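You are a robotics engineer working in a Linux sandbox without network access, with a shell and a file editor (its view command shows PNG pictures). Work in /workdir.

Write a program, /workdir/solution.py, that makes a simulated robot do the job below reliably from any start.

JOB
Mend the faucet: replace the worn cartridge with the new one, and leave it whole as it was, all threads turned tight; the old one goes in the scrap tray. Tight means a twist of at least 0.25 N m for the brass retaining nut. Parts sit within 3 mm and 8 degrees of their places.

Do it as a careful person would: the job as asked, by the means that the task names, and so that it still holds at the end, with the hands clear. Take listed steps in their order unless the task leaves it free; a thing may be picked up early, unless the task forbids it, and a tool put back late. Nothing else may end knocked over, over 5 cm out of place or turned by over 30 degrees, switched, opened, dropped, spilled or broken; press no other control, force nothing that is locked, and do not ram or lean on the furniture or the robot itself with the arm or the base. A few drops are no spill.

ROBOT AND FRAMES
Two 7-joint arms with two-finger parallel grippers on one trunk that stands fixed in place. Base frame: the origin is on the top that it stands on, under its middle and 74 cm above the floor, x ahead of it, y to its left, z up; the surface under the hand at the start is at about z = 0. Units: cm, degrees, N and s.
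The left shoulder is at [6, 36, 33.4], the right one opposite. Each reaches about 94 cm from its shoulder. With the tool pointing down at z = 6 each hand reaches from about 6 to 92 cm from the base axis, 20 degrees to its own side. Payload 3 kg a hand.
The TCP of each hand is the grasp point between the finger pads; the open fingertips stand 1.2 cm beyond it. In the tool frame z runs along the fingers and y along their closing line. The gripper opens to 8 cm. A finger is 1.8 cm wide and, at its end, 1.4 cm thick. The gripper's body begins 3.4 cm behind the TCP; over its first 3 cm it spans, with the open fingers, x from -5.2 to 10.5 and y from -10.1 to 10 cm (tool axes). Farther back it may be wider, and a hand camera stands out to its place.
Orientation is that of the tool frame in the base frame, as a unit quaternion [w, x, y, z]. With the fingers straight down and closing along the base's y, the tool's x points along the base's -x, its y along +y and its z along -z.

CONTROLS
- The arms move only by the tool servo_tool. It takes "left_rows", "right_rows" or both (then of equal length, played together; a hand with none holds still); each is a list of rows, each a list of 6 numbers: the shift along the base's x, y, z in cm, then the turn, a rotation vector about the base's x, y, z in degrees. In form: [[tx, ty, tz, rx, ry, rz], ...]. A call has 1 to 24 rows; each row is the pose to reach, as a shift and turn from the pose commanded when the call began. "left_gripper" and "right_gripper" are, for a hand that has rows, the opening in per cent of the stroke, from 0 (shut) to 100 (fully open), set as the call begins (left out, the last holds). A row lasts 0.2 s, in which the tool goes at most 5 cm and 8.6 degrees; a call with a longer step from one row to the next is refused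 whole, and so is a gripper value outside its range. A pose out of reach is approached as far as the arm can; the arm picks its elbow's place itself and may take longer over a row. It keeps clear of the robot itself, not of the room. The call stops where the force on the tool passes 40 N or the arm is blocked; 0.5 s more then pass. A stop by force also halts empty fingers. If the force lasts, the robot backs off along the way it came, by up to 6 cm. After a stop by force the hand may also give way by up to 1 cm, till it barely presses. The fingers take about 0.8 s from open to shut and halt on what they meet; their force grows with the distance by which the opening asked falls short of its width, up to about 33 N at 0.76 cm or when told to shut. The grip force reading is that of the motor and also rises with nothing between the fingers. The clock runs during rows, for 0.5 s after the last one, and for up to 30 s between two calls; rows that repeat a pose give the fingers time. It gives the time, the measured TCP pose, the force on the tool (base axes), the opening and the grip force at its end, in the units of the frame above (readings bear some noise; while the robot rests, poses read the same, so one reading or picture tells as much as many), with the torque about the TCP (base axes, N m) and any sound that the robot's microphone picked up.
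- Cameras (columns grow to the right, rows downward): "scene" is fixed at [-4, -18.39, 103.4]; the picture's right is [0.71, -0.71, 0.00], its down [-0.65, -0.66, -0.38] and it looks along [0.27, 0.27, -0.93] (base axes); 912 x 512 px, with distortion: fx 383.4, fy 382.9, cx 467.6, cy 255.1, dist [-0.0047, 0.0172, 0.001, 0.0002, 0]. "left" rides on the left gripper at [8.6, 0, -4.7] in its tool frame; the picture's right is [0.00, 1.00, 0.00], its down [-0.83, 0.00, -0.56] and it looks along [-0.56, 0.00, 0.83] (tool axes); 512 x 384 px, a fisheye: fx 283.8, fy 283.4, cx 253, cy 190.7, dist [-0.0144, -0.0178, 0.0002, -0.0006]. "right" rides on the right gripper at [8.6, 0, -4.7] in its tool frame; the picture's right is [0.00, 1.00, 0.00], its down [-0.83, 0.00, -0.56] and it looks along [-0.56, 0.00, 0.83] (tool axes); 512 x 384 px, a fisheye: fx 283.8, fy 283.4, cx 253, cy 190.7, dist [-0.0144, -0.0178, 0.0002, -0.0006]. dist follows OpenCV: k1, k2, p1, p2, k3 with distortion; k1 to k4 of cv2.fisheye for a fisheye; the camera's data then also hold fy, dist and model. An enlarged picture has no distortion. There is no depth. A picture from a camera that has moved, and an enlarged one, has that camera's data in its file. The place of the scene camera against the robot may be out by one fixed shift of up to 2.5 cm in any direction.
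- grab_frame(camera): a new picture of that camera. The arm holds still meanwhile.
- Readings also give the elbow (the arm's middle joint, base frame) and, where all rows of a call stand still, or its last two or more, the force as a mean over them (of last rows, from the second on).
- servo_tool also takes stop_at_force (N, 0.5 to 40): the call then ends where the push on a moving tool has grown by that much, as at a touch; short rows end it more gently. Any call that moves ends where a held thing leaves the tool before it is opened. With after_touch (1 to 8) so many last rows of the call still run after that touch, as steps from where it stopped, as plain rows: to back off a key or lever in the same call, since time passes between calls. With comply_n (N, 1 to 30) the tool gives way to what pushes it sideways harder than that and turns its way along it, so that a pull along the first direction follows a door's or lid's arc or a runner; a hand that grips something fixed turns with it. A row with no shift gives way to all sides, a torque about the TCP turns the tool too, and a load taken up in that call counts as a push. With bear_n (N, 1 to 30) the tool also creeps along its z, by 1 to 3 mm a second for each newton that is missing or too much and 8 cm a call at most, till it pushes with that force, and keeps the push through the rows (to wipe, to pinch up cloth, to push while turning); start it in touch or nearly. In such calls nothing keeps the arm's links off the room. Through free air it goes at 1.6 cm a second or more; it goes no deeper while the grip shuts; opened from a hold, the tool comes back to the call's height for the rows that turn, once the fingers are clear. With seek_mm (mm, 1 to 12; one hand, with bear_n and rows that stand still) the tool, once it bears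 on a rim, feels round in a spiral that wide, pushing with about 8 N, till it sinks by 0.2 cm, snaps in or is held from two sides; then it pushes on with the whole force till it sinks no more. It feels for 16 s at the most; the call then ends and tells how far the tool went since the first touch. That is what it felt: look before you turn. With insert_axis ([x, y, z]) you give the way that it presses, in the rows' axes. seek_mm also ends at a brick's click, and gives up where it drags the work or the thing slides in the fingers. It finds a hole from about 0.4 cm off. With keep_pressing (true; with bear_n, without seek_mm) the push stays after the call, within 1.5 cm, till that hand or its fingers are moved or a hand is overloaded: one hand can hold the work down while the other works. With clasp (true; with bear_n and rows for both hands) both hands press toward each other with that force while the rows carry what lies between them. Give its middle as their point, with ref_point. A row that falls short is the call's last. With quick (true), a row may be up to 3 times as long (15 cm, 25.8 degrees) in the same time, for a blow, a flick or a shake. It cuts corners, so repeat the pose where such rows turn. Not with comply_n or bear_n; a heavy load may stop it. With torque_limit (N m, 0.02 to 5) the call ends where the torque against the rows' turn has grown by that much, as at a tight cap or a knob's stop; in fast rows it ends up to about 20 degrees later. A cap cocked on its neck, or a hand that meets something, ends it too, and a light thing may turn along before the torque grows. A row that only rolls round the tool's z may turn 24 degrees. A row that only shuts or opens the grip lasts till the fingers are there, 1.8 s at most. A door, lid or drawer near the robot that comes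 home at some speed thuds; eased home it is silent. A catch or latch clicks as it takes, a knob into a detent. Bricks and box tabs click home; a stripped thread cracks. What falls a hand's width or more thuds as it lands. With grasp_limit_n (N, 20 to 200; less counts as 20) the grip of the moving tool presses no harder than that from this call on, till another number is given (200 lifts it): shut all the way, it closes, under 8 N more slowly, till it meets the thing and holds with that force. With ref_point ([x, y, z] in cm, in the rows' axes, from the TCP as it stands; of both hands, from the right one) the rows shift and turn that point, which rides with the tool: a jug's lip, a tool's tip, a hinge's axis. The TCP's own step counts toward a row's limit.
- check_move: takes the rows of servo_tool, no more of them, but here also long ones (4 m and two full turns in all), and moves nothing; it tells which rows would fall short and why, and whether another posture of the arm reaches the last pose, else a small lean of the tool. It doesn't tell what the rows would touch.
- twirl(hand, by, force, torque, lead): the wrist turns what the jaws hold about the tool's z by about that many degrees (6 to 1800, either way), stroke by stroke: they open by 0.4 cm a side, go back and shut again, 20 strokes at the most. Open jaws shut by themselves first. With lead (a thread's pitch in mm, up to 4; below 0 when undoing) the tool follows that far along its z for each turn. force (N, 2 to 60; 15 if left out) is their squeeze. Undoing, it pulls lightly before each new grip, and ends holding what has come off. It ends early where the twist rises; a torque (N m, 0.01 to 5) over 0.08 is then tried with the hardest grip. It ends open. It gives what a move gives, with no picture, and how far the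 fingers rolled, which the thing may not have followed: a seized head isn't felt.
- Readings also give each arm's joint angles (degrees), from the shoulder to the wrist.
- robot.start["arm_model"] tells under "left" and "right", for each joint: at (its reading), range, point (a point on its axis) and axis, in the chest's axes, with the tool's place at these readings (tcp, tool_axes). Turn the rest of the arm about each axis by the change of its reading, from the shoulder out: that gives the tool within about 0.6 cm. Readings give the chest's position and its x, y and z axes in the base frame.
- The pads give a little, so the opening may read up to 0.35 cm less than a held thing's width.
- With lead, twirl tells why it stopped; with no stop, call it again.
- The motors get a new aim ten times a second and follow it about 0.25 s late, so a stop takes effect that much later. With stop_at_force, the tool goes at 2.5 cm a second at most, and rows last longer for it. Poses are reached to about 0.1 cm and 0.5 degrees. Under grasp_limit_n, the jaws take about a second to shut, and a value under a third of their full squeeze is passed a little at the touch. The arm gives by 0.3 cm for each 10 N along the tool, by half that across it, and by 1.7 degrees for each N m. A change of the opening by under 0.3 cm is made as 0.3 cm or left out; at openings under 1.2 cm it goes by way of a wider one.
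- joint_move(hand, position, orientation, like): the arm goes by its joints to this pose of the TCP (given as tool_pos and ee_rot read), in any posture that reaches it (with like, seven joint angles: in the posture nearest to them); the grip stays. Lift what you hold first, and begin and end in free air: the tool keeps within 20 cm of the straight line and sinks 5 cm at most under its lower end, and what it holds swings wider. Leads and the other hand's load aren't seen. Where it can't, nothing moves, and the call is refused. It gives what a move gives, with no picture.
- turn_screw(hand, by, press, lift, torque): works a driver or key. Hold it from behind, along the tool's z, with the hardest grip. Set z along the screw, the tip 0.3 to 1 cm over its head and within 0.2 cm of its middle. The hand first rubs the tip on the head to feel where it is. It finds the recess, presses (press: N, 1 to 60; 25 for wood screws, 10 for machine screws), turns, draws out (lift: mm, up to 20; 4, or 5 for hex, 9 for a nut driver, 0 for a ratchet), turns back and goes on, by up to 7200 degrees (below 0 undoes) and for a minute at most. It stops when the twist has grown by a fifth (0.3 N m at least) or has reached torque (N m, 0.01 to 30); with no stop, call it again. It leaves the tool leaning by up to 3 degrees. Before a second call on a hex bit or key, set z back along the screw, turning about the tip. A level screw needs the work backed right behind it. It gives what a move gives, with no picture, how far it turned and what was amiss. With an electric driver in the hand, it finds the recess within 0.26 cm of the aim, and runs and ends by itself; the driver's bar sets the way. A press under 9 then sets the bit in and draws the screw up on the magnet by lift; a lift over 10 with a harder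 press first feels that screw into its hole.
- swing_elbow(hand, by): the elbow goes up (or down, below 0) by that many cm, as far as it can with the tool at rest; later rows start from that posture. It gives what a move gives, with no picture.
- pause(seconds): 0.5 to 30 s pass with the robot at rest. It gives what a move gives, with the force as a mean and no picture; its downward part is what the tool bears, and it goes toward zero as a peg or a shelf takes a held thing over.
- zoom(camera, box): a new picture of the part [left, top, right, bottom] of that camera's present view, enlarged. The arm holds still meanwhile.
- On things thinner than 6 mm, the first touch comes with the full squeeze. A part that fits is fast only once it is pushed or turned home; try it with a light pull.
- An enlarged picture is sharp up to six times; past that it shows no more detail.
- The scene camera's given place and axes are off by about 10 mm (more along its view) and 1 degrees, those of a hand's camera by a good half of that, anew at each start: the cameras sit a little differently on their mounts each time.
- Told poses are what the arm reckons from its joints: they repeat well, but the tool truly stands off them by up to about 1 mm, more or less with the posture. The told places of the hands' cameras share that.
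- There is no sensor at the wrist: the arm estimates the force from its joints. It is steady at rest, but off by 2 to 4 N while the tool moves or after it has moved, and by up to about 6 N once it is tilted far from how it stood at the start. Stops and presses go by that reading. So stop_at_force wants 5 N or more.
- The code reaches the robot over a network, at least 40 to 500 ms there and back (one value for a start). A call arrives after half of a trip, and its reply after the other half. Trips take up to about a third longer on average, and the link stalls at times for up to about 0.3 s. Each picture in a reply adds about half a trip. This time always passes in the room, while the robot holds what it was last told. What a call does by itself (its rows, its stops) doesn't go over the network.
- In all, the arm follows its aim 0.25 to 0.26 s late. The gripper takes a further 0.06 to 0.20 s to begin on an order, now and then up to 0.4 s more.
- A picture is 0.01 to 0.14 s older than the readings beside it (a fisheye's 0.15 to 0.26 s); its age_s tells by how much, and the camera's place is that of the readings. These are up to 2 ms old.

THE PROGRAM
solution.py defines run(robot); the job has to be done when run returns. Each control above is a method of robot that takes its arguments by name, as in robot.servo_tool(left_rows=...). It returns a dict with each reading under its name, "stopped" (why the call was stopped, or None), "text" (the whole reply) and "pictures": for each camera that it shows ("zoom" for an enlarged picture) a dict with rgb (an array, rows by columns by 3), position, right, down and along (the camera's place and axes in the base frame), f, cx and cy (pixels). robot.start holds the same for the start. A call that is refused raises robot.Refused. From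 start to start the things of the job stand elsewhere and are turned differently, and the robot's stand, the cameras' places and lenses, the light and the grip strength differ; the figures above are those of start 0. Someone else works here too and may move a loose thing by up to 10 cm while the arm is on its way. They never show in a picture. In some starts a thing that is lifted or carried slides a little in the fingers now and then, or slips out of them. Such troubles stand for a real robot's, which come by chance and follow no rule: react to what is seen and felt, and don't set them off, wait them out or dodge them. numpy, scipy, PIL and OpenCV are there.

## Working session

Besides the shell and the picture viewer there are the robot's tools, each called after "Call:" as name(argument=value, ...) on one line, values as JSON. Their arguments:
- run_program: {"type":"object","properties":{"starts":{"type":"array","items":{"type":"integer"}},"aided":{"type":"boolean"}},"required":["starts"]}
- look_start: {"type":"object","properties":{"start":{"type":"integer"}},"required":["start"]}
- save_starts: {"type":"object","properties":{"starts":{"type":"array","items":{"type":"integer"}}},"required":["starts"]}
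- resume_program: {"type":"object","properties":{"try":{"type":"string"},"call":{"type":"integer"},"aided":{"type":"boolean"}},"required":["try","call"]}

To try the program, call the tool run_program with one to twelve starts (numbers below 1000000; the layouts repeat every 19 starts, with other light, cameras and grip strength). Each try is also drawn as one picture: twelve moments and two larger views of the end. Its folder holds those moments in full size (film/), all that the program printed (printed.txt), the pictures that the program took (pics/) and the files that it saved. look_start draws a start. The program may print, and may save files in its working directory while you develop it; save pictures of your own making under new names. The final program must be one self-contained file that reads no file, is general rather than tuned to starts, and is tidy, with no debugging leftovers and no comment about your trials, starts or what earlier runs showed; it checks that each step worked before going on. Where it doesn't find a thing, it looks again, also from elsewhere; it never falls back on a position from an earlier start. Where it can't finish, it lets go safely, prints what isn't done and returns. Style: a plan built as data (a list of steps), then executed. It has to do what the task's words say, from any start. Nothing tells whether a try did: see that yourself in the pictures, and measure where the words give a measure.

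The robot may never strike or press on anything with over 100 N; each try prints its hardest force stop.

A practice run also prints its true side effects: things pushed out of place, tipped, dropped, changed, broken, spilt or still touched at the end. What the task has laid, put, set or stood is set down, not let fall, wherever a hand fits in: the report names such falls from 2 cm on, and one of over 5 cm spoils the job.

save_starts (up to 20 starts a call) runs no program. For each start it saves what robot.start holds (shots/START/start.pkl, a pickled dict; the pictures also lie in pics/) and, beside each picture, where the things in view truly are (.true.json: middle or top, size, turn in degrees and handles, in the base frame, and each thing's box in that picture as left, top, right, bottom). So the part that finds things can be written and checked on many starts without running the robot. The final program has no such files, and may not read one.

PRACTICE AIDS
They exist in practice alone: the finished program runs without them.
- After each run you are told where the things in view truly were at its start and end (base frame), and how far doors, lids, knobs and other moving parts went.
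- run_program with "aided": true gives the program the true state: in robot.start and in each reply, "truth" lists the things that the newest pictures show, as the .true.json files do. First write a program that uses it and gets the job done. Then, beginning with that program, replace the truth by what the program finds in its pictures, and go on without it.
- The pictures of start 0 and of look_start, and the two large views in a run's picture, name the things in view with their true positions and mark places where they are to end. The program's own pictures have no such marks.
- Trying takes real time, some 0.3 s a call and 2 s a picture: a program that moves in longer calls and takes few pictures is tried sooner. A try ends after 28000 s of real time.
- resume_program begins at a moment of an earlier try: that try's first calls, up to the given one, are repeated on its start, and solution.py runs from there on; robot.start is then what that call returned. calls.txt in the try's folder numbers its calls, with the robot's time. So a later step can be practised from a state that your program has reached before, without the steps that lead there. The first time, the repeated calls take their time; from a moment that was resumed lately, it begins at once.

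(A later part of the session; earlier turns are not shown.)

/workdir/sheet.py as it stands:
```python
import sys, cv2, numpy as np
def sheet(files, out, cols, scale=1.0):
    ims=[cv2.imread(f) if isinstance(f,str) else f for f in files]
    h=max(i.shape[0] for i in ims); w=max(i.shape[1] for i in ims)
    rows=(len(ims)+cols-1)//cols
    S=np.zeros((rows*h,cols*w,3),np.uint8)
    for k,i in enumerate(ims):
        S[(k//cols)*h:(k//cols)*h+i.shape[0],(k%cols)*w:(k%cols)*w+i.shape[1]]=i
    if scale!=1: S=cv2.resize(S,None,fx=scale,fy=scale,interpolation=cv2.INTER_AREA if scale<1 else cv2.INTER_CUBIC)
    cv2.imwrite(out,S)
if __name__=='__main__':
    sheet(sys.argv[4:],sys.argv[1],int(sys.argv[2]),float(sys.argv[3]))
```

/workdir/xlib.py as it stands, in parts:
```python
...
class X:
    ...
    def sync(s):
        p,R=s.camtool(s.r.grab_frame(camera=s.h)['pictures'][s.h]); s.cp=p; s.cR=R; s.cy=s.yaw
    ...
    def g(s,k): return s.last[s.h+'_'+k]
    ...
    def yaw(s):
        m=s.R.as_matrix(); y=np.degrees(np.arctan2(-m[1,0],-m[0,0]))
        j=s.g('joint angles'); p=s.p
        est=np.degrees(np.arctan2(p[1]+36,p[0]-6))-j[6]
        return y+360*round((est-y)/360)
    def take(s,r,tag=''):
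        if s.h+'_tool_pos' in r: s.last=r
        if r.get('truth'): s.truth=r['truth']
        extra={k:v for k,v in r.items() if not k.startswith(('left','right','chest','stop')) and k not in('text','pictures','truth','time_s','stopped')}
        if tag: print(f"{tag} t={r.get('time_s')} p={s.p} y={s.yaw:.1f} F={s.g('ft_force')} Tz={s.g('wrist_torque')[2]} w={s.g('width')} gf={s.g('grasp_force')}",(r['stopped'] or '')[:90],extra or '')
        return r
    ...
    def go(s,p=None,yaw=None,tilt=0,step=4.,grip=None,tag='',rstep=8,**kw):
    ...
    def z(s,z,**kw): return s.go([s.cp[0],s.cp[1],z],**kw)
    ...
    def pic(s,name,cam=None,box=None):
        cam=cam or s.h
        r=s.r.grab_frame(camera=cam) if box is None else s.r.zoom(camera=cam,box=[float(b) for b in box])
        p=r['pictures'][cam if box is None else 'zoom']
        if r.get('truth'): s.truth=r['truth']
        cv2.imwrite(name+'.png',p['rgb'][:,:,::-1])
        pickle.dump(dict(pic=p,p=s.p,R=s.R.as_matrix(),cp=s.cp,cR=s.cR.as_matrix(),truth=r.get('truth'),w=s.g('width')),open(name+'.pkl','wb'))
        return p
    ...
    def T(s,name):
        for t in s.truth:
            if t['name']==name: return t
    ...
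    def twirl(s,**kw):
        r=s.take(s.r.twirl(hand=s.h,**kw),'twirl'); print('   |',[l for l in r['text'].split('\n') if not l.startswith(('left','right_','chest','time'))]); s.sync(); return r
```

View /workdir/v/a.png

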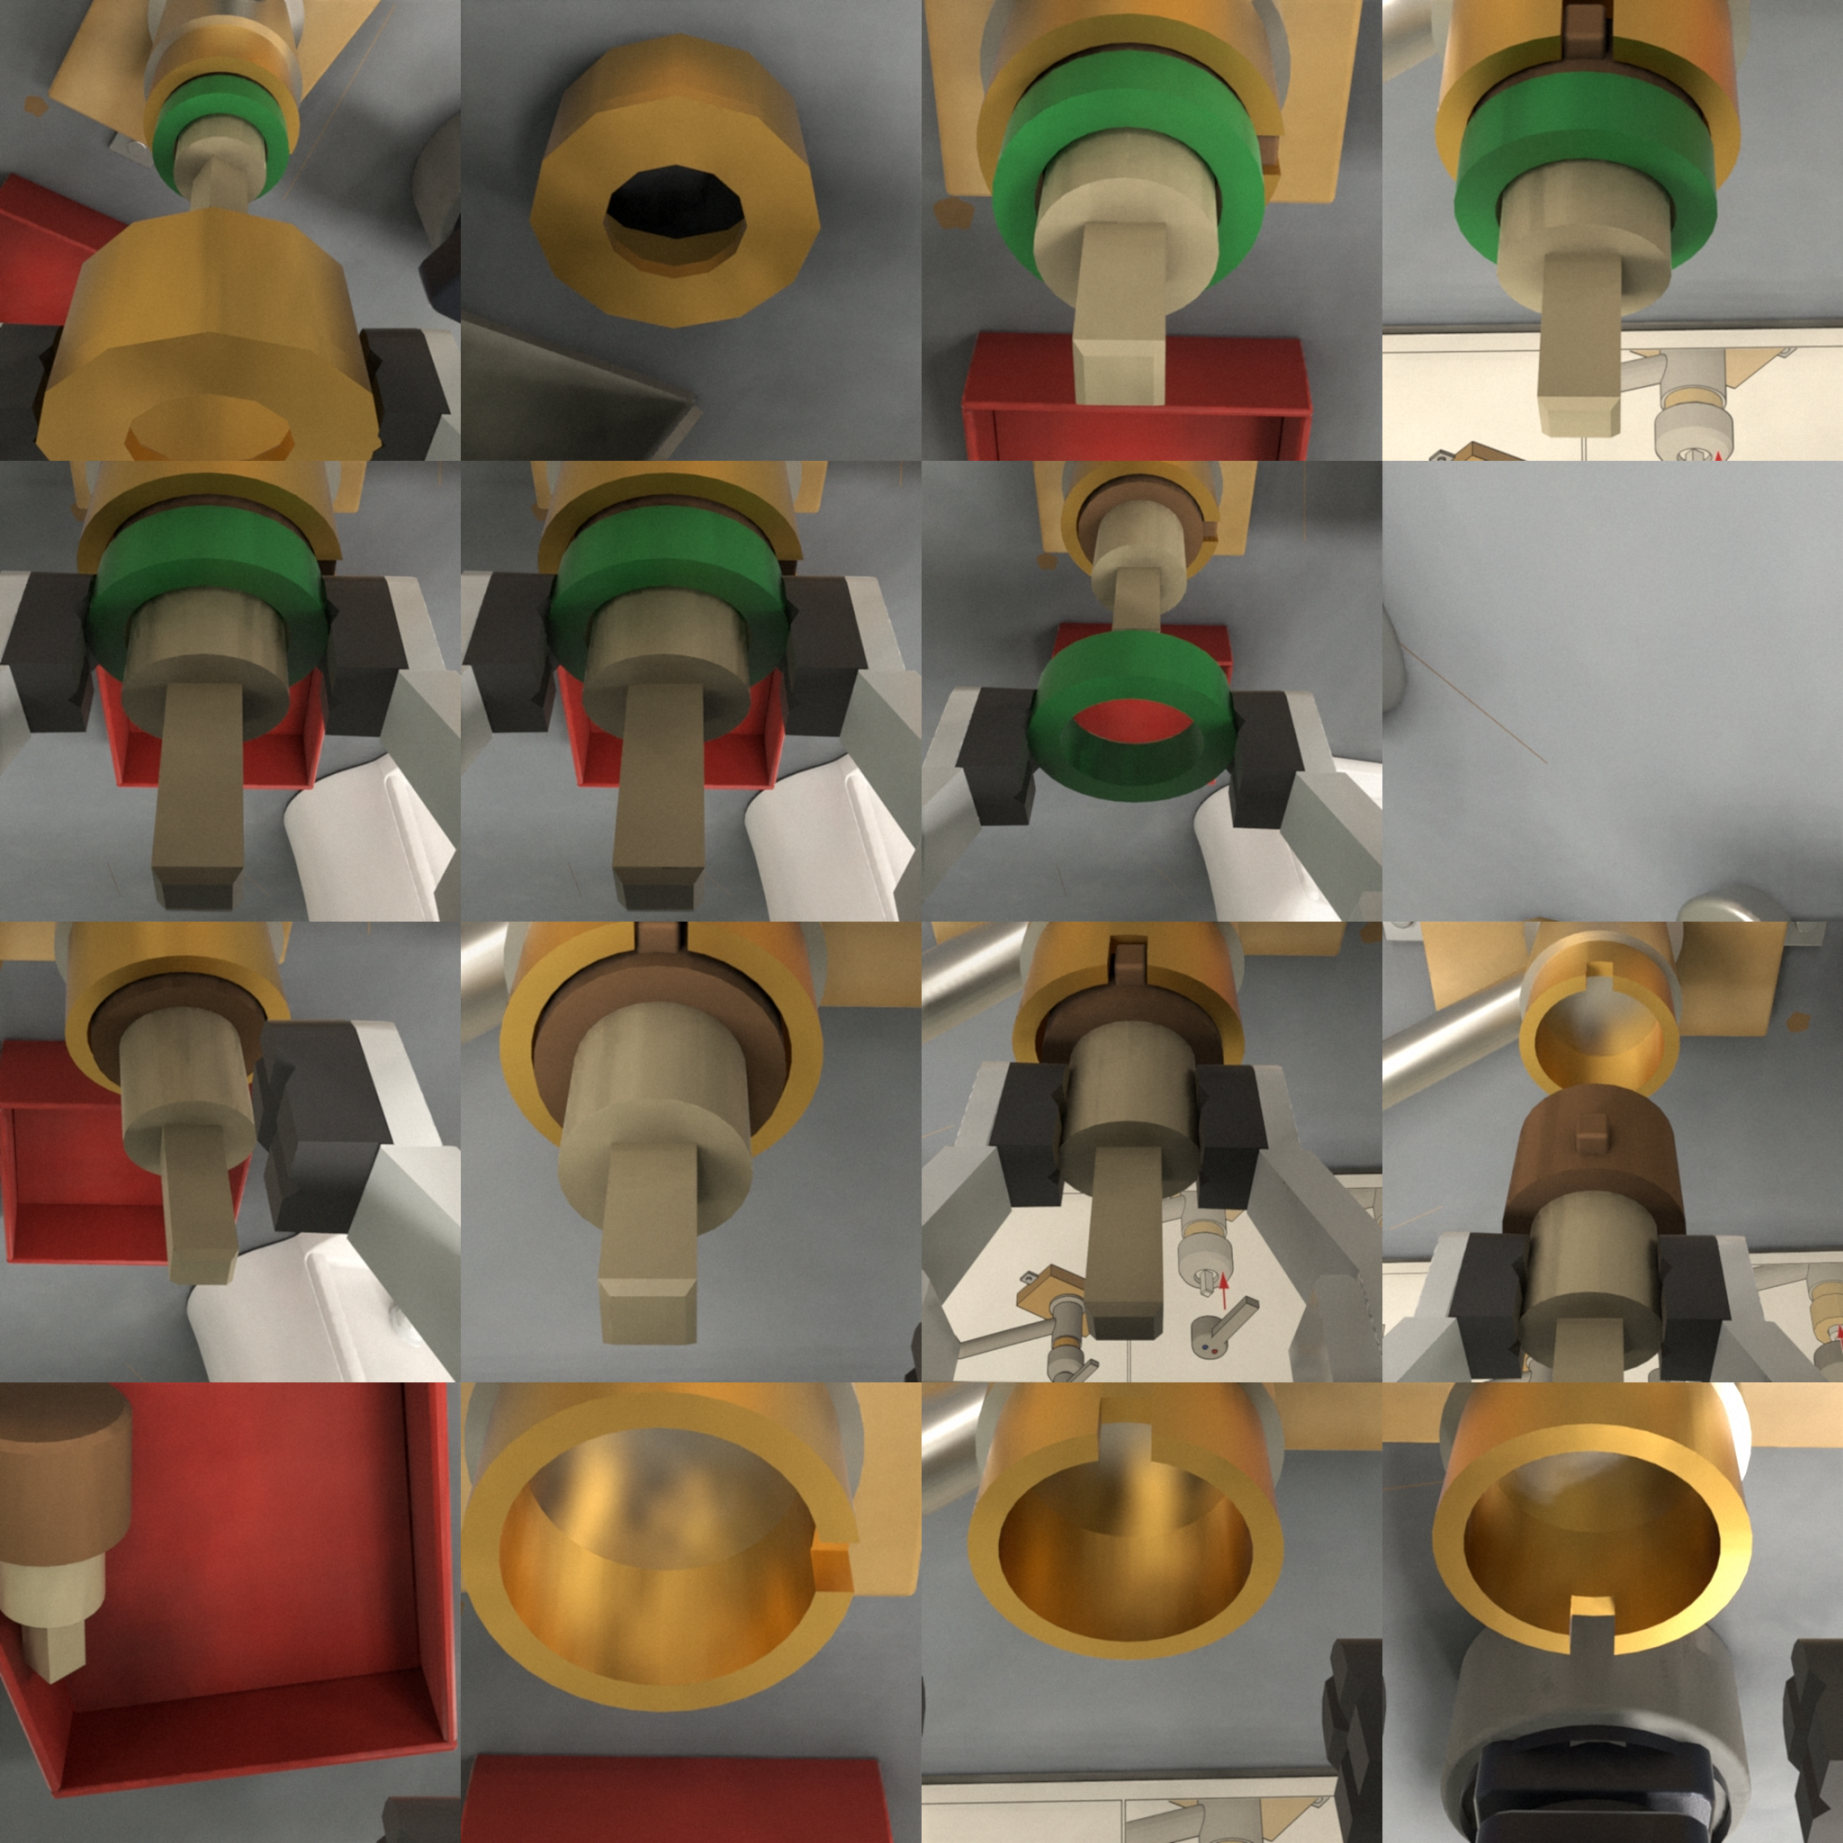

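```bash
cd /workdir
cat > kin.py <<'EOF'
import numpy as np, pickle
from scipy.spatial.transform import Rotation as Rot
from scipy.optimize import least_squares
np.set_printoptions(precision=2, suppress=True, linewidth=160)
st=pickle.load(open('/workdir/shots/1/start.pkl','rb'))
def fk(h,q):
    m=st['arm_model'][h]; R=np.eye(3); t=np.array([0,0,33.4]); pts=[]
    for a,p,ax,v in zip(m['at'],m['point'],m['axis'],q):
        p=np.array(p); pts.append(R@p+t); r=Rot.from_rotvec(np.array(ax)*(v-a),degrees=True).as_matrix(); t=t+R@(p-r@p); R=R@r
    return R@m['tcp']+t, R@np.array(m['tool_axes']).T, np.array(pts)
if __name__=='__main__':
    for h in('left','right'):
        p,R,pts=fk(h,np.zeros(7)); print(h,p,R,pts,sep='\n')
        m=st['arm_model'][h]
        for i in range(7):
            q=np.zeros(7); q[i]=1; print(Rot.from_matrix(fk(h,q)[1]@R.T).as_rotvec(degrees=True),end=' ')
    print(fk('right',[-44.1, -71.3, 67.1, 172.2, 64.9, 74.4, -126.6])[0],fk('right',[68.8, -14.9, 3.7, 159.2, 1.5, 35.5, -178.7])[0])
EOF
python3 kin.py
cat > an3.py <<'EOF'
import pickle,json,numpy as np,cv2
from sheet import sheet
def proj(p,P):
    C=np.array([p['right'],p['down'],p['along']]); c=(P-p['position'])@C.T
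    return c[...,:2]/c[...,2:]*p['f']+[p['cx'],p['cy']]
ims=[]
for s in (1,2,6,12,14,16):
    p=pickle.load(open(f'shots/{s}/start.pkl','rb'))['pictures']['scene']
    X,Y=np.meshgrid(np.arange(85,-25,-.25),np.arange(80,-90,-.25),indexing='ij')
    u=proj(p,np.stack([X,Y,0*X],-1)).astype(np.float32)
    im=cv2.remap(p['rgb'][:,:,::-1],u[...,0],u[...,1],cv2.INTER_LINEAR)
    for x in range(-20,81,20): cv2.line(im,(0,(85-x)*4),(680,(85-x)*4),(0,255,255),1); cv2.putText(im,str(x),(2,(85-x)*4-2),0,.4,(0,255,255))
    for y in range(-80,81,20): cv2.line(im,((80-y)*4,0),((80-y)*4,440),(0,255,255),1); cv2.putText(im,str(y),((80-y)*4+2,12),0,.4,(0,255,255))
    cv2.putText(im,str(s),(600,430),0,1,(0,0,255),2); ims.append(im)
sheet(ims,'v/a.png',2)
EOF
python3 an3.py
```

```text
left
[ -2.82  36.   124.1 ]
[[ 1. -0. -0.]
 [ 0.  1. -0.]
 [ 0.  0.  1.]]
[[  6.    36.    33.4 ]
 [  6.    36.    33.4 ]
 [  6.    36.    65.  ]
 [ 14.25  36.    65.  ]
 [  5.99  35.99 103.4 ]
 [  5.99  35.99 103.4 ]
 [ -2.81  36.   114.11]]
[-0. -0. -1.] [0. 1. 0.] [ 0. -0. -1.] [-0.  1. -0.] [ 0.  0. -1.] [-0.  1.  0.] [ 0.  0. -1.] right
[ -2.8  -35.99 124.1 ]
[[ 1. -0.  0.]
 [ 0.  1.  0.]
 [-0. -0.  1.]]
[[  6.   -36.    33.4 ]
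 [  6.   -36.    33.4 ]
 [  6.   -36.    65.01]
 [ 14.26 -36.    65.  ]
 [  6.01 -36.   103.4 ]
 [  6.01 -36.   103.4 ]
 [ -2.8  -36.   114.1 ]]
[-0.  0.  1.] [0. 1. 0.] [0. 0. 1.] [ 0.  1. -0.] [-0.  0.  1.] [-0.  1. -0.] [0. 0. 1.] [ 32.5  -32.33  18.97] [17.57  0.01 19.01]
```

View /workdir/v/a.png

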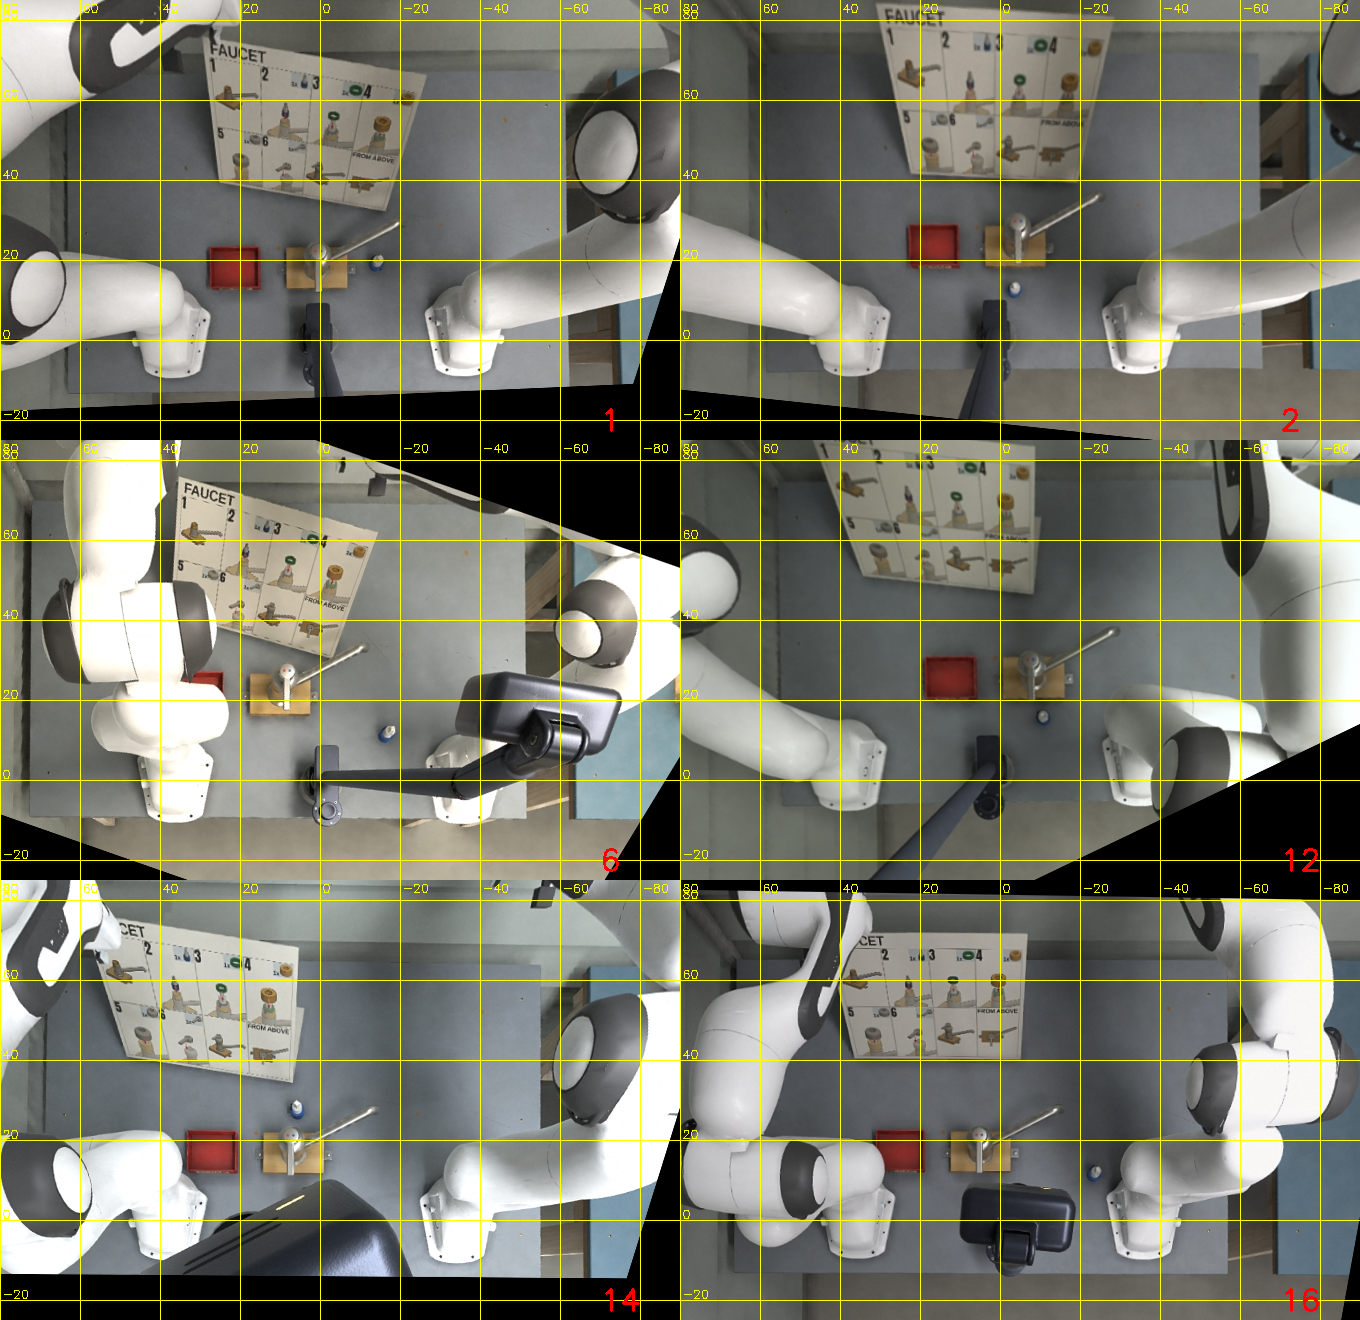

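```bash
cd /workdir
python3 - <<'EOF'
s=open('xlib.py').read()
s=s.replace("est=np.degrees(np.arctan2(p[1]+36,p[0]-6))-j[6]","sg=1 if s.h=='right' else -1; est=np.degrees(np.arctan2(p[1]+36*sg,p[0]-6))-sg*j[6]")
open('xlib.py','w').write(s)
EOF
cat > e.py <<'EOF'
def run(robot):
    x=X(robot,'left'); C=np.array(x.T('cartridge')['centre']); F=np.array(x.T('trim dome')['centre'])
    xr=X(robot); xr.z(38); xr.go([50,-42,38])
    x.z(38); x.go([34,0,38],-60); x.go([24,-10,30],-90,tag='stage'); print(x.g('joint angles'),x.g('elbow'))
    for sw in (0,1):
        for yaw in (0,-90,-180,-260):
            r=robot.check_move(left_rows=[[float(v) for v in [*(np.array([C[0],C[1],z])-x.cp),0,0,yaw-x.cy]] for z in (25,12,4)])
            print(yaw,r['text'][:330].replace('\n',' | '))
        if sw==0:
            r=robot.swing_elbow(hand='left',by=-8); x.take(r,'swing'); print(x.g('joint angles'),x.g('elbow')); x.sync()
    x.pic('s','scene')
EOF
cat xlib.py e.py > solution.py
```

```text
(no output)
```

Call:
run_program(starts=[0,16,6,11], aided=true)

```text
start 0: the program ran to its end; ended at 15 s after 18 calls; force stops 0; side effects: none; picture: runs/012_start0/film.png
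truly, at the start (base frame, cm): cartridge middle [8.4, -16.1, 3.4], turned -75.0 degrees; faucet lever middle [19.2, 0.0, 14.8], turned -90.0 degrees; trim dome middle [22.5, 0.0, 11.9], turned -90.0 degrees; scrap tray top [22.5, 20.0, 0.4], turned -90.0 degrees; leaflet middle [52.1, 20.3, 13.3], turned -85.0 degrees
truly, at the end (base frame, cm): cartridge middle [8.4, -16.1, 3.4], turned -75.0 degrees; faucet lever middle [19.2, 0.0, 14.8], turned -90.0 degrees; trim dome middle [22.5, 0.0, 11.9], turned -90.0 degrees; scrap tray top [22.5, 20.0, 0.4], turned -90.0 degrees; scrap tray middle [22.5, 20.0, 1.5], turned -90.0 degrees
stage t=8.9 p=[23.83 -9.93 30.07] y=-89.8 F=[0.3, 0.3, 1.8] Tz=-0.05 w=8.0 gf=0.1  
[35.9, -8.6, 32.1, 131.8, 5.4, 55.7, -25.2] [5.22, 31.22, 65.68]
0 left hand would fall short: row 1, 2, 3 (row 1: the arm would meet the other arm; short by 7.9 cm and 41.0 degrees; no clear posture reaches the last pose from here; it does with the tool turned by [-15.0, 0.0, 0.0] degrees about the base axes)
-90 left hand would fall short: row 1 (row 1: the arm would meet the other arm; short by 0.5 cm and 0.0 degrees; another posture of the arm reaches the last pose)
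-180 left hand would fall short: row 1, 2, 3 (row 1: the arm would meet the other arm; short by 3.7 cm and 19.0 degrees; no clear posture reaches the last pose from here; it does with the tool turned by [-11.0, -11.0, 0.0] degrees about the base axes)
-260 left hand would fall short: row 1, 2, 3 (row 1: the arm would meet the other arm; short by 7.1 cm and 70.0 degrees; no clear posture reaches the last pose from here; it does with the tool turned by [-15.0, -3.0, 0.0] degrees about the base axes)
swing t=12.4 p=[23.86 -9.92 30.1 ] y=-89.8 F=[-1.7, 0.4, 0.9] Tz=-0.07 w=8.0 gf=0.0  
[-17.8, -44.0, 76.1, 128.5, 45.3, 71.5, -54.4] [-11.11, 22.08, 57.5]
0 left hand would fall short: row 1, 2, 3 (row 1: the arm would meet the other arm; short by 7.9 cm and 41.0 degrees; no clear posture reaches the last pose from here; it does with the tool turned by [-15.0, 0.0, 0.0] degrees about the base axes)
-90 left hand would fall short: row 1 (row 1: the arm would meet the other arm; short by 0.5 cm and 0.0 degrees; another posture of the arm reaches the last pose)
-180 left hand would fall short: row 1, 2, 3 (row 1: the arm would meet the robot's body; short by 3.7 cm and 19.0 degrees; no clear posture reaches the last pose from here; it does with the tool turned by [-11.0, 11.0, 0.0] degrees about the base axes)
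-260 left hand would fall short: row 1, 2, 3 (row 1: the arm would meet the other arm; short by 7.1 cm and 70.0 degrees; no clear posture reaches the last pose from here; it does with the tool turned by [-12.0, 9.0, 0.0] degrees about the base axes)

start 16: the program ran to its end; ended at 11 s after 18 calls; force stops 0; side effects: none; picture: runs/012_start16/film.png
truly, at the start (base frame, cm): cartridge middle [12.2, -23.4, 3.4], turned 98.0 degrees; faucet lever middle [14.2, 5.0, 14.8], turned -90.0 degrees; trim dome middle [17.5, 5.0, 11.9], turned -90.0 degrees; scrap tray top [17.5, 25.0, 0.4], turned -90.0 degrees; leaflet middle [50.9, 15.9, 13.3], turned -90.0 degrees
truly, at the end (base frame, cm): cartridge middle [12.2, -23.4, 3.4], turned 98.0 degrees; faucet lever middle [14.2, 5.0, 14.8], turned -90.0 degrees; trim dome middle [17.5, 5.0, 11.9], turned -90.0 degrees; scrap tray top [17.5, 25.0, 0.4], turned -90.0 degrees; leaflet middle [50.9, 15.9, 13.3], turned -90.0 degrees
stage t=7.8 p=[ 23.91 -10.01  30.03] y=-89.8 F=[1.2, 0.6, 2.3] Tz=0.05 w=8.0 gf=0.0  
[37.4, -8.3, 30.6, 131.8, 5.1, 55.4, -25.1] [5.38, 31.2, 65.67]
0 left hand would fall short: row 1, 2, 3 (row 1: the arm would meet the other arm; short by 10.5 cm and 51.0 degrees; no clear posture reaches the last pose from here)
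-90 left hand would fall short: row 1, 2, 3 (row 1: the arm would meet the other arm; short by 6.2 cm and 0.0 degrees; no clear posture reaches the last pose from here; it does with the tool turned by [-30.0, 0.0, 0.0] degrees about the base axes)
-180 left hand would fall short: row 1, 2, 3 (row 1: the arm would meet the other arm; short by 5.4 cm and 27.0 degrees; no clear posture reaches the last pose from here)
-260 left hand would fall short: row 1, 2, 3 (row 1: the arm would meet the other arm; short by 7.7 cm and 71.0 degrees; no clear posture reaches the last pose from here)
swing t=10.4 p=[ 23.96 -10.04  30.05] y=-89.8 F=[1.1, -4.1, 3.7] Tz=0.04 w=8.0 gf=0.0  
[-17.6, -42.6, 76.3, 128.6, 44.4, 70.4, -53.8] [-10.62, 22.3, 57.98]
0 left hand would fall short: row 1, 2, 3 (row 1: the arm would meet the robot's body; short by 10.6 cm and 51.0 degrees; no clear posture reaches the last pose from here)
-90 left hand would fall short: row 1, 2, 3 (row 1: the arm would meet the robot's body; short by 7.0 cm and 0.0 degrees; no clear posture reaches the last pose from here; it does with the tool turned by [-30.0, 0.0, 0.0] degrees about the base axes)
-180 left hand would fall short: row 1, 2, 3 (row 1: the arm would meet the other arm; short by 5.5 cm and 27.0 degrees; no clear posture reaches the last pose from here)
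-260 left hand would fall short: row 1, 2, 3 (row 1: the arm would meet the other arm; short by 7.8 cm and 71.0 degrees; no clear posture reaches the last pose from here)

start 6: the program ran to its end; ended at 16 s after 18 calls; force stops 0; side effects: none; picture: runs/012_start6/film.png
truly, at the start (base frame, cm): cartridge middle [12.6, -16.7, 3.4], turned 4.0 degrees; faucet lever middle [19.2, 10.0, 14.8], turned -90.0 degrees; trim dome middle [22.5, 10.0, 11.9], turned -90.0 degrees; scrap tray top [22.5, 30.0, 0.4], turned -90.0 degrees; leaflet middle [46.7, 14.4, 13.3], turned -105.0 degrees
truly, at the end (base frame, cm): cartridge middle [12.6, -16.7, 3.4], turned 4.0 degrees; faucet lever middle [19.2, 10.0, 14.8], turned -90.0 degrees; trim dome middle [22.5, 10.0, 11.9], turned -90.0 degrees; leaflet middle [46.7, 14.4, 13.3], turned -105.0 degrees
stage t=10.9 p=[23.91 -9.93 30.02] y=-90.2 F=[-0.3, 0.8, 0.8] Tz=-0.03 w=7.99 gf=0.0  
[32.0, -9.0, 35.8, 131.9, 6.5, 55.4, -26.4] [4.9, 30.99, 65.71]
0 every row is in reach
-90 every row is in reach
-180 left hand would fall short: row 2, 3 (row 2: the arm would meet the other arm; short by 13.1 cm and 2.0 degrees; another posture of the arm reaches the last pose)
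-260 left hand would fall short: row 1, 2 (row 1: the arm would meet the other arm; short by 2.6 cm and 32.0 degrees; another posture of the arm reaches the last pose)
swing t=14.3 p=[23.94 -9.92 30.07] y=-90.2 F=[0.9, 0.6, -0.9] Tz=-0.13 w=7.99 gf=0.0  
[-17.0, -41.9, 76.0, 128.9, 43.8, 69.8, -53.7] [-10.4, 22.59, 58.31]
0 every row is in reach
-90 every row is in reach
-180 left hand would fall short: row 2, 3 (row 2: the arm would meet the other arm; short by 13.1 cm and 2.0 degrees; another posture of the arm reaches the last pose)
-260 left hand would fall short: row 1, 2 (row 1: the arm would meet the other arm; short by 2.6 cm and 31.0 degrees; another posture of the arm reaches the last pose)

start 11: the program ran to its end; ended at 13 s after 18 calls; force stops 0; side effects: none; picture: runs/012_start11/film.png
truly, at the start (base frame, cm): cartridge middle [12.1, -3.1, 3.4], turned 128.0 degrees; faucet lever middle [19.2, 0.0, 14.8], turned -90.0 degrees; trim dome middle [22.5, 0.0, 11.9], turned -90.0 degrees; scrap tray top [22.5, 20.0, 0.4], turned -90.0 degrees; leaflet middle [54.1, 21.7, 13.3], turned -96.0 degrees; scrap tray middle [22.5, 20.0, 1.5], turned -90.0 degrees
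truly, at the end (base frame, cm): cartridge middle [12.1, -3.1, 3.4], turned 128.0 degrees; faucet lever middle [19.2, 0.0, 14.8], turned -90.0 degrees; trim dome middle [22.5, 0.0, 11.9], turned -90.0 degrees; scrap tray middle [22.5, 20.0, 1.5], turned -90.0 degrees
stage t=8.3 p=[23.98 -9.92 30.04] y=-90.0 F=[-1.4, 0.4, -1.2] Tz=0.13 w=7.99 gf=0.1  
[39.7, -8.1, 28.4, 131.7, 4.5, 55.6, -24.8] [5.62, 31.19, 65.69]
0 left hand would fall short: row 3 (row 3: the arm would meet the robot's body; short by 1.0 cm and 0.0 degrees; no clear posture reaches the last pose from here; it does with the tool turned by [-11.0, 11.0, 0.0] degrees about the base axes)
-90 left hand would fall short: row 3 (row 3: the arm would meet the robot's body; short by 2.2 cm and 0.0 degrees; no clear posture reaches the last pose from here; it does with the tool turned by [0.0, 15.0, 0.0] degrees about the base axes)
-180 every row is in reach
-260 every row is in reach
swing t=11.4 p=[24.   -9.91 30.09] y=-89.9 F=[-1.4, 0.9, -2.0] Tz=0.11 w=7.99 gf=0.0  
[-18.0, -43.4, 76.2, 128.4, 44.9, 71.3, -54.4] [-10.83, 22.11, 57.69]
0 left hand would fall short: row 3 (row 3: the arm would meet the robot's body; short by 1.0 cm and 0.0 degrees; no clear posture reaches the last pose from here; it does with the tool turned by [-11.0, 11.0, 0.0] degrees about the base axes)
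-90 left hand would fall short: row 3 (row 3: the arm would meet the robot's body; short by 2.2 cm and 0.0 degrees; no clear posture reaches the last pose from here; it does with the tool turned by [0.0, 15.0, 0.0] degrees about the base axes)
-180 every row is in reach
-260 every row is in reach
```

```bash
cd /workdir; mkdir -p src
cat > src/a_head.py <<'EOF'
"""Replace the faucet's worn cartridge.

The parts are known by their shapes. The hand cameras are calibrated on the dots of the lever, every part is
found and measured in their pictures before it is gripped and again in the fingers, and every move is
checked against a model of the room and by the robot's own reach test.
"""
from collections import namedtuple
from itertools import product

import cv2
import numpy as np
from scipy.optimize import least_squares
from scipy.spatial.transform import Rotation
EOF
cat > src/b_geom.py <<'EOF'


# ---------------------------------------------------------------- poses and shapes (cm, degrees)

UP = np.array([0.0, 0.0, 1.0])


def vec(*values):
    return np.array(values, float)


def unit(v):
    return v / np.maximum(np.linalg.norm(v, axis=-1, keepdims=True), 1e-9)


def turn(rx=0.0, ry=0.0, rz=0.0):
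    return Rotation.from_rotvec([rx, ry, rz], degrees=True).as_matrix()


def turn_of(matrix):
    return Rotation.from_matrix(matrix).as_rotvec(degrees=True)


def bearing(v):
    return float(np.degrees(np.arctan2(v[1], v[0])))


def wrap(angle, period=360.0):
    return (angle + period / 2) % period - period / 2


class Pose:
    """A rigid placement: the place p and the matrix R of the axes."""

    def __init__(self, p=(0, 0, 0), R=None):
        self.p = np.array(p, float)
        self.R = np.eye(3) if R is None else np.array(R, float)

    def __mul__(self, other):
        return Pose(self(other.p), self.R @ other.R)

    def __call__(self, points):
        return np.asarray(points, float) @ self.R.T + self.p

    def local(self, points):
        return (np.asarray(points, float) - self.p) @ self.R

    def inverse(self):
        return Pose(-self.p @ self.R, self.R.T)

    def moved(self, shift):
        return Pose(self.p + shift, self.R)

    @property
    def yaw(self):
        return bearing(self.R[:, 0])

    @property
    def lean(self):
        return float(np.degrees(np.arccos(np.clip(self.R[2, 2], -1, 1))))


def spread(a, b, pitch):
    """Points at about the given pitch on the line from a to b, and the line's direction at each."""
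    count = max(2, int(np.linalg.norm(b - a) / pitch))
    share = (np.arange(count)[:, None] + 0.5) / count
    return a + share * (b - a), np.tile(unit(b - a), (count, 1))


class Tube:
    """A cylinder, cone or regular prism about z, from z0 to z1, with an optional bore."""

    def __init__(self, z0, z1, radius, top_radius=None, bore=0.0, sides=0):
        self.z0, self.z1, self.r0, self.r1 = z0, z1, radius, top_radius or radius
        self.bore, self.sides = bore, sides

    def gap(self, q):
        """About how far the points lie outside of it (below 0: inside)."""
        r = np.hypot(q[..., 0], q[..., 1])
        if self.sides:
            half = np.pi / self.sides
            r = r * np.cos(np.arctan2(q[..., 1], q[..., 0]) % (2 * half) - half) / np.cos(half)
        height = self.z1 - self.z0
        outer = self.r0 + (self.r1 - self.r0) * np.clip((q[..., 2] - self.z0) / height, 0, 1)
        across = (r - outer) * height / np.hypot(height, self.r1 - self.r0)
        if self.bore:
            across = np.maximum(across, self.bore - r)
        along = np.maximum(self.z0 - q[..., 2], q[..., 2] - self.z1)
        return np.hypot(np.maximum(across, 0), np.maximum(along, 0)) + np.minimum(np.maximum(across, along), 0)

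    def rim(self, radius, z, pitch):
        if self.sides:
            a = np.arange(self.sides + 1) * 2 * np.pi / self.sides
            corners = np.c_[radius * np.cos(a), radius * np.sin(a), np.full(len(a), z)]
            return [spread(c, d, pitch) for c, d in zip(corners, corners[1:])]
        a = np.linspace(0, 2 * np.pi, max(8, int(2 * np.pi * radius / pitch)), endpoint=False)
        return [(np.c_[radius * np.cos(a), radius * np.sin(a), np.full(len(a), z)], np.c_[-np.sin(a), np.cos(a), 0 * a])]

    def edges(self, eye, pitch):
        """Points and directions of its rims and of its outline as seen from the eye."""
        found = self.rim(self.r0, self.z0, pitch) + self.rim(self.r1, self.z1, pitch)
        if self.bore:
            found += self.rim(self.bore, self.z0, pitch) + self.rim(self.bore, self.z1, pitch)
        level = self.r0 + (self.r1 - self.r0) * (eye[2] - self.z0) / (self.z1 - self.z0)
        away = np.hypot(eye[0], eye[1])
        if abs(level) < away:
            for side in (-1, 1):
                a = np.arctan2(eye[1], eye[0]) + side * np.arccos(level / away)
                if self.sides:
                    a = np.round(a * self.sides / (2 * np.pi)) * 2 * np.pi / self.sides
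                out = vec(np.cos(a), np.sin(a), 0)
                found.append(spread(self.r0 * out + self.z0 * UP, self.r1 * out + self.z1 * UP, pitch))
        return found


class Box:
    """A block between two corners, in a frame of its own."""

    def __init__(self, low, high, frame=None):
        low, high = vec(*low), vec(*high)
        self.half = abs(high - low) / 2
        self.frame = (frame or Pose()) * Pose((low + high) / 2)

    def gap(self, q):
        d = abs(self.frame.local(q)) - self.half
        return np.linalg.norm(np.maximum(d, 0), axis=-1) + np.minimum(d.max(axis=-1), 0)

    def edges(self, eye, pitch):
        found = []
        for axis, s, t in product(range(3), (-1, 1), (-1, 1)):
            ends = [self.frame(np.roll([e, s, t], axis) * self.half) for e in (-1, 1)]
            found.append(spread(*ends, pitch))
        return found


Solid = namedtuple("Solid", "shape pose")


def gap_to(solids, points):
    """The distance of each point from the nearest of the solids."""
    gaps = np.full(np.shape(points)[:-1], 99.0)
    for shape, pose in solids:
        q = pose.local(points)
        for piece in shape:
            gaps = np.minimum(gaps, piece.gap(q))
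    return gaps
EOF
cat > src/c_vision.py <<'EOF'


# ---------------------------------------------------------------- pictures

class View:
    """A picture with its camera; mount is the camera's true pose in the frame of its told one."""

    def __init__(self, picture, mount=None):
        self.told = Pose(picture["position"], np.c_[picture["right"], picture["down"], picture["along"]])
        self.pose = self.told * (mount or Pose())
        self.rgb = np.asarray(picture["rgb"])
        self.size = vec(self.rgb.shape[1], self.rgb.shape[0])
        self.f = vec(picture["f"], picture.get("fy", picture["f"]))
        self.centre = vec(picture["cx"], picture["cy"])
        self.fisheye = picture.get("model") == "fisheye"
        self.dist = picture.get("dist")
        self.smoothed = {}

    def bend(self, angle):
        return angle * (1 + sum(k * angle ** (2 * i + 2) for i, k in enumerate(self.dist)))

    def project(self, points):
        c = self.pose.local(points)
        if self.fisheye:
            off = np.maximum(np.hypot(c[..., 0], c[..., 1]), 1e-9)
            scale = self.bend(np.minimum(np.arctan2(off, c[..., 2]), 1.5)) / off
        else:
            scale = 1 / np.maximum(c[..., 2], 1e-3)
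        return c[..., :2] * scale[..., None] * self.f + self.centre

    def cast(self, pixels, z):
        """The points at height z that the pixels show."""
        d = (np.asarray(pixels, float) - self.centre) / self.f
        if self.fisheye:
            off = np.maximum(np.linalg.norm(d, axis=-1, keepdims=True), 1e-9)
            angles = np.linspace(0, 1.4, 141)
            d = d * np.tan(np.interp(off, self.bend(angles), angles)) / off
        rays = np.concatenate([d, np.ones_like(d[..., :1])], axis=-1) @ self.pose.R.T
        return self.pose.p + rays * (z - self.pose.p[2]) / np.minimum(rays[..., 2:], -0.05)

    def shows(self, pixels, margin=3):
        inside = ((pixels > margin) & (pixels < self.size - 1 - margin)).all(axis=-1)
        return inside & (np.linalg.norm(pixels - self.size / 2, axis=-1) < 285) if self.fisheye else inside

    def scale(self, point):
        """Pixels per cm at that point."""
        c = self.pose.local(point)
        return self.f[0] / max(np.linalg.norm(c) if self.fisheye else c[2], 1.0)

    def tone(self, blur):
        """The smoothed picture on a logarithmic scale, on which shade leaves the contrasts as they are."""
        if blur not in self.smoothed:
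            self.smoothed[blur] = np.log(cv2.GaussianBlur(self.rgb.astype(np.float32), (0, 0), blur) + 25)
        return self.smoothed[blur]


def sample(image, pixels):
    """The image's values at the pixels, which come as rows by columns by 2."""
    return cv2.remap(image, pixels.astype(np.float32), None, cv2.INTER_LINEAR, borderMode=cv2.BORDER_REPLICATE)


def outline(solid, eye, pitch, others=()):
    """The edges of the solid that can be seen from the eye: points and directions in the solid's frame."""
    shape, pose = solid
    pairs = [pair for piece in shape for pair in piece.edges(pose.local(eye), pitch)]
    points, along = (np.concatenate(column) for column in zip(*pairs))
    world = pose(points)
    steps = np.r_[np.arange(0.06, 1, 0.08), np.arange(1, 9, 0.2)]
    rays = world[:, None] + unit(eye - world)[:, None] * steps[:, None]
    seen = (gap_to([solid, *others], rays) > -0.015).all(axis=1)
    return points[seen], along[seen]


def edge_normals(view, points, along):
    pixels = view.project(points)
    tangent = unit(view.project(points + 0.02 * along) - pixels)
    return pixels, np.stack([-tangent[..., 1], tangent[..., 0]], axis=-1)


def find_edges(view, pixels, normals, reach):
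    """How far along its normal the picture's edge lies from each pixel, and that edge's contrast."""
    offsets = np.arange(-np.ceil(reach) - 2, np.ceil(reach) + 3)
    tangents = normals[:, ::-1] * [1, -1]
    line = pixels[:, None] + offsets[:, None] * normals[:, None]
    profile = sum(sample(view.tone(1.0), line + side * tangents[:, None]) for side in (-2, -1, 0, 1, 2)) / 5
    slope = np.linalg.norm(profile[:, 2:] - profile[:, :-2], axis=-1) / 2
    left, mid, right = slope[:, :-2], slope[:, 1:-1], slope[:, 2:]
    merit = np.where((mid >= left) & (mid > right), np.minimum(mid, 0.04 + 0.2 * mid), 0)
    best = np.argmax(merit * np.exp(-0.5 * (offsets[2:-2] / reach) ** 2), axis=1)[:, None]
    left, mid, right, merit = (np.take_along_axis(a, best, 1)[:, 0] for a in (left, mid, right, merit))
    nudge = np.clip(0.5 * (left - right) / np.minimum(left - 2 * mid + right, -1e-9), -0.5, 0.5)
    return offsets[2:-2][best[:, 0]] + nudge, np.where(merit > 0, mid, 0)
EOF
cat > dev.py <<'EOF'
import glob, pickle, sys
for f in sorted(glob.glob('/workdir/src/[a-z]_*.py')): exec(compile(open(f).read(),f,'exec'))
from sheet import sheet
np.set_printoptions(precision=3, suppress=True, linewidth=170)
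def draw(view, solid, others=(), im=None, col=(0,255,255), pitch=.12):
    im=view.rgb[:,:,::-1].copy() if im is None else im
    P,T=outline(solid,view.pose.p,pitch,others)
    for u in view.project(solid.pose(P)):
        if view.shows(u,0): cv2.circle(im,(int(u[0]*8),int(u[1]*8)),6,col,-1,cv2.LINE_AA,3)
    return im
EOF
cat > meas.py <<'EOF'
from dev import *
L=lambda r,n: pickle.load(open(f'runs/{r}_start1/{n}.pkl','rb'))
def dots(rgb):
    f=cv2.GaussianBlur(rgb.astype(np.float32),(0,0),1); out=[]
    for sc in ((f[...,0]-f[...,1])/(f[...,0]+f[...,1]+10),(f[...,2]-f[...,0])/(f[...,0]+f[...,2]+10)):
        n,l,st,c=cv2.connectedComponentsWithStats((sc>.2).astype(np.uint8))
        out.append(min([(np.hypot(*(c[i]-256)),c[i]) for i in range(1,n) if 800<st[i,4]<5000 and st[i,4]>.7*st[i,2]*st[i,3]],key=lambda a:a[0])[1])
    return np.array(out)
D=[L('004',f'c{k}')['pic'] for k in range(12)]; U=[dots(d['rgb']) for d in D]
def res(q):
    m=Pose(q[:3],turn(*q[3:6])); P=q[6:].reshape(2,3)
    return np.r_[np.concatenate([((v.project(P)-u)/v.scale(P[0])).ravel() for v,u in ((View(d,m),u) for d,u in zip(D,U))]),P[:,2].mean()-ZD]
ZD=16.1
q=least_squares(res,np.r_[np.zeros(6),17.5,.6,16,17.5,-.6,16]).x; M=Pose(q[:3],turn(*q[3:6])); print(q)
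def measure(make,par,views,pose,fixed=(),show=None):
    names=[k for k in par if k not in fixed]; V=[View(L(*v)['pic'],M) for v in views]
    x=np.r_[[par[k] for k in names],np.zeros(3*len(V)),np.zeros(4)]; n=len(names)
    def build(x,i):
        p=dict(par); p.update(zip(names,x[:n])); return Solid(make(**p),Pose(pose.p+x[-4:-1]+x[n+3*i:n+3*i+3],turn(rz=x[-1])@pose.R))
    for reach in (.25,.2,.12,.08,.05,.04,.03):
        A=[];b=[]
        for i,v in enumerate(V):
            s=build(x,i); P,T=outline(s,v.pose.p,.08); W=s.pose(P); u,nn=edge_normals(v,W,T@s.pose.R.T); ok=v.shows(u,8); W,u,nn=W[ok],u[ok],nn[ok]; k=v.scale(s.pose.p)
            off,c=find_edges(v,u,nn,max(2,reach*k)); w=np.clip(c/.03,0,1)/(1+(off/k/(reach/3))**2)
            J=[]
            def cloud(s):
                pr=[p for pc in s.shape for p in pc.edges(s.pose.local(v.pose.p),.08)]; return s.pose(np.concatenate([p[0] for p in pr]))
            C0=cloud(s); idx=np.array([np.argmin(((C0-w_)**2).sum(1)) for w_ in W])
            for j in range(len(x)):
                for e in (1e-4,-1e-4):
                    y=x.copy(); y[j]+=e; C=cloud(build(y,i))
                    if len(C)==len(C0): break
                J.append(((v.project(C[idx])-u)*nn).sum(1)/e/k)
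            A.append(np.array(J).T*w[:,None]**.5); b.append(off/k*w**.5)
        pr=np.r_[np.full(n,.1),np.full(3*len(V),2.),.01,.01,.01,.001]; x0=np.r_[[par[k] for k in names],np.zeros(len(x)-n)]
        x=x+np.linalg.lstsq(np.vstack(A+[np.diag(pr)]),np.r_[np.concatenate(b),pr*(x0-x)],rcond=None)[0]
    print({k:round(float(a),3) for k,a in zip(names,x)},'pos',pose.p+x[-4:-1],'yaw',round(x[-1],1))
    for i,v in enumerate(V): show.append(draw(v,build(x,i)))
if __name__=='__main__':
    S=[]; F=vec(17.47,.03,0)
    measure(lambda ro,ri,h:[Tube(0,h,ro,bore=ri),Box((-ro,-.35,h-.7),(-ri,.35,h))],dict(ro=2.25,ri=1.85,h=2.5),[('011','b0'),('011','b1'),('011','b2')],Pose(F+[0,0,8.5]),('h',),S)
    measure(lambda rb,hb,rn,hn,s,ch,h:[Tube(0,hb,rb),Tube(hb,hn,rn),Box((-s,-s,hn),(s,s,h-ch)),Box((-s+ch,-s+ch,h-ch-.001),(s-ch,s-ch,h))],dict(rb=1.75,hb=2.6,rn=1.12,hn=4.6,s=.5,ch=.1,h=6.8),[('011','w1'),('011','r0'),('011','r1'),('009','n0')],Pose(F+[0,0,8.5]),('h',),S)
    measure(lambda ro,ri,h:[Tube(0,h,ro,bore=ri)],dict(ro=1.77,ri=1.22,h=1.),[('011','r0'),('011','r1')],Pose(F+[0,0,11.1]),(),S)
    measure(lambda ro,ri,h,t:[Tube(0,h-t,ro,bore=2.3,sides=12),Tube(h-t,h,ro,bore=ri,sides=12)],dict(ro=2.6,ri=1.3,h=2.5,t=.4),[('009','n0'),('009','n1')],Pose(F+[0,0,10]),(),S)
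    measure(lambda ro,ri,h,hs,rt:[Tube(0,hs,ro),Tube(hs,h,ro,rt,bore=ri)],dict(ro=2.93,ri=1.3,h=3.1,hs=2.1,rt=2),[('005','d0'),('005','d1'),('005','d2')],Pose(F+[0,0,10.4]),(),S)
    sheet(S,'v/a.png',5,.75)
EOF
python3 meas.py
```

```text
[ 0.559  0.271 -0.482  0.08  -1.066 -0.342 17.366  0.579 16.102 17.35  -0.625 16.099]
{'ro': 2.249, 'ri': 1.822} pos [17.502 -0.029  8.259] yaw -0.9
{'rb': 1.801, 'hb': 2.679, 'rn': 1.177, 'hn': 4.739, 's': 0.504, 'ch': -0.003} pos [17.437 -0.004  8.406] yaw -0.4
{'ro': 1.839, 'ri': 1.217, 'h': 1.056} pos [17.451 -0.031 11.035] yaw -0.0
{'ro': 2.638, 'ri': 1.305, 'h': 2.483, 't': 0.412} pos [17.522  0.074 10.061] yaw -1.1
{'ro': 3.024, 'ri': 1.337, 'h': 3.085, 'hs': 2.181, 'rt': 2.011} pos [17.525  0.012 10.427] yaw -0.0
```

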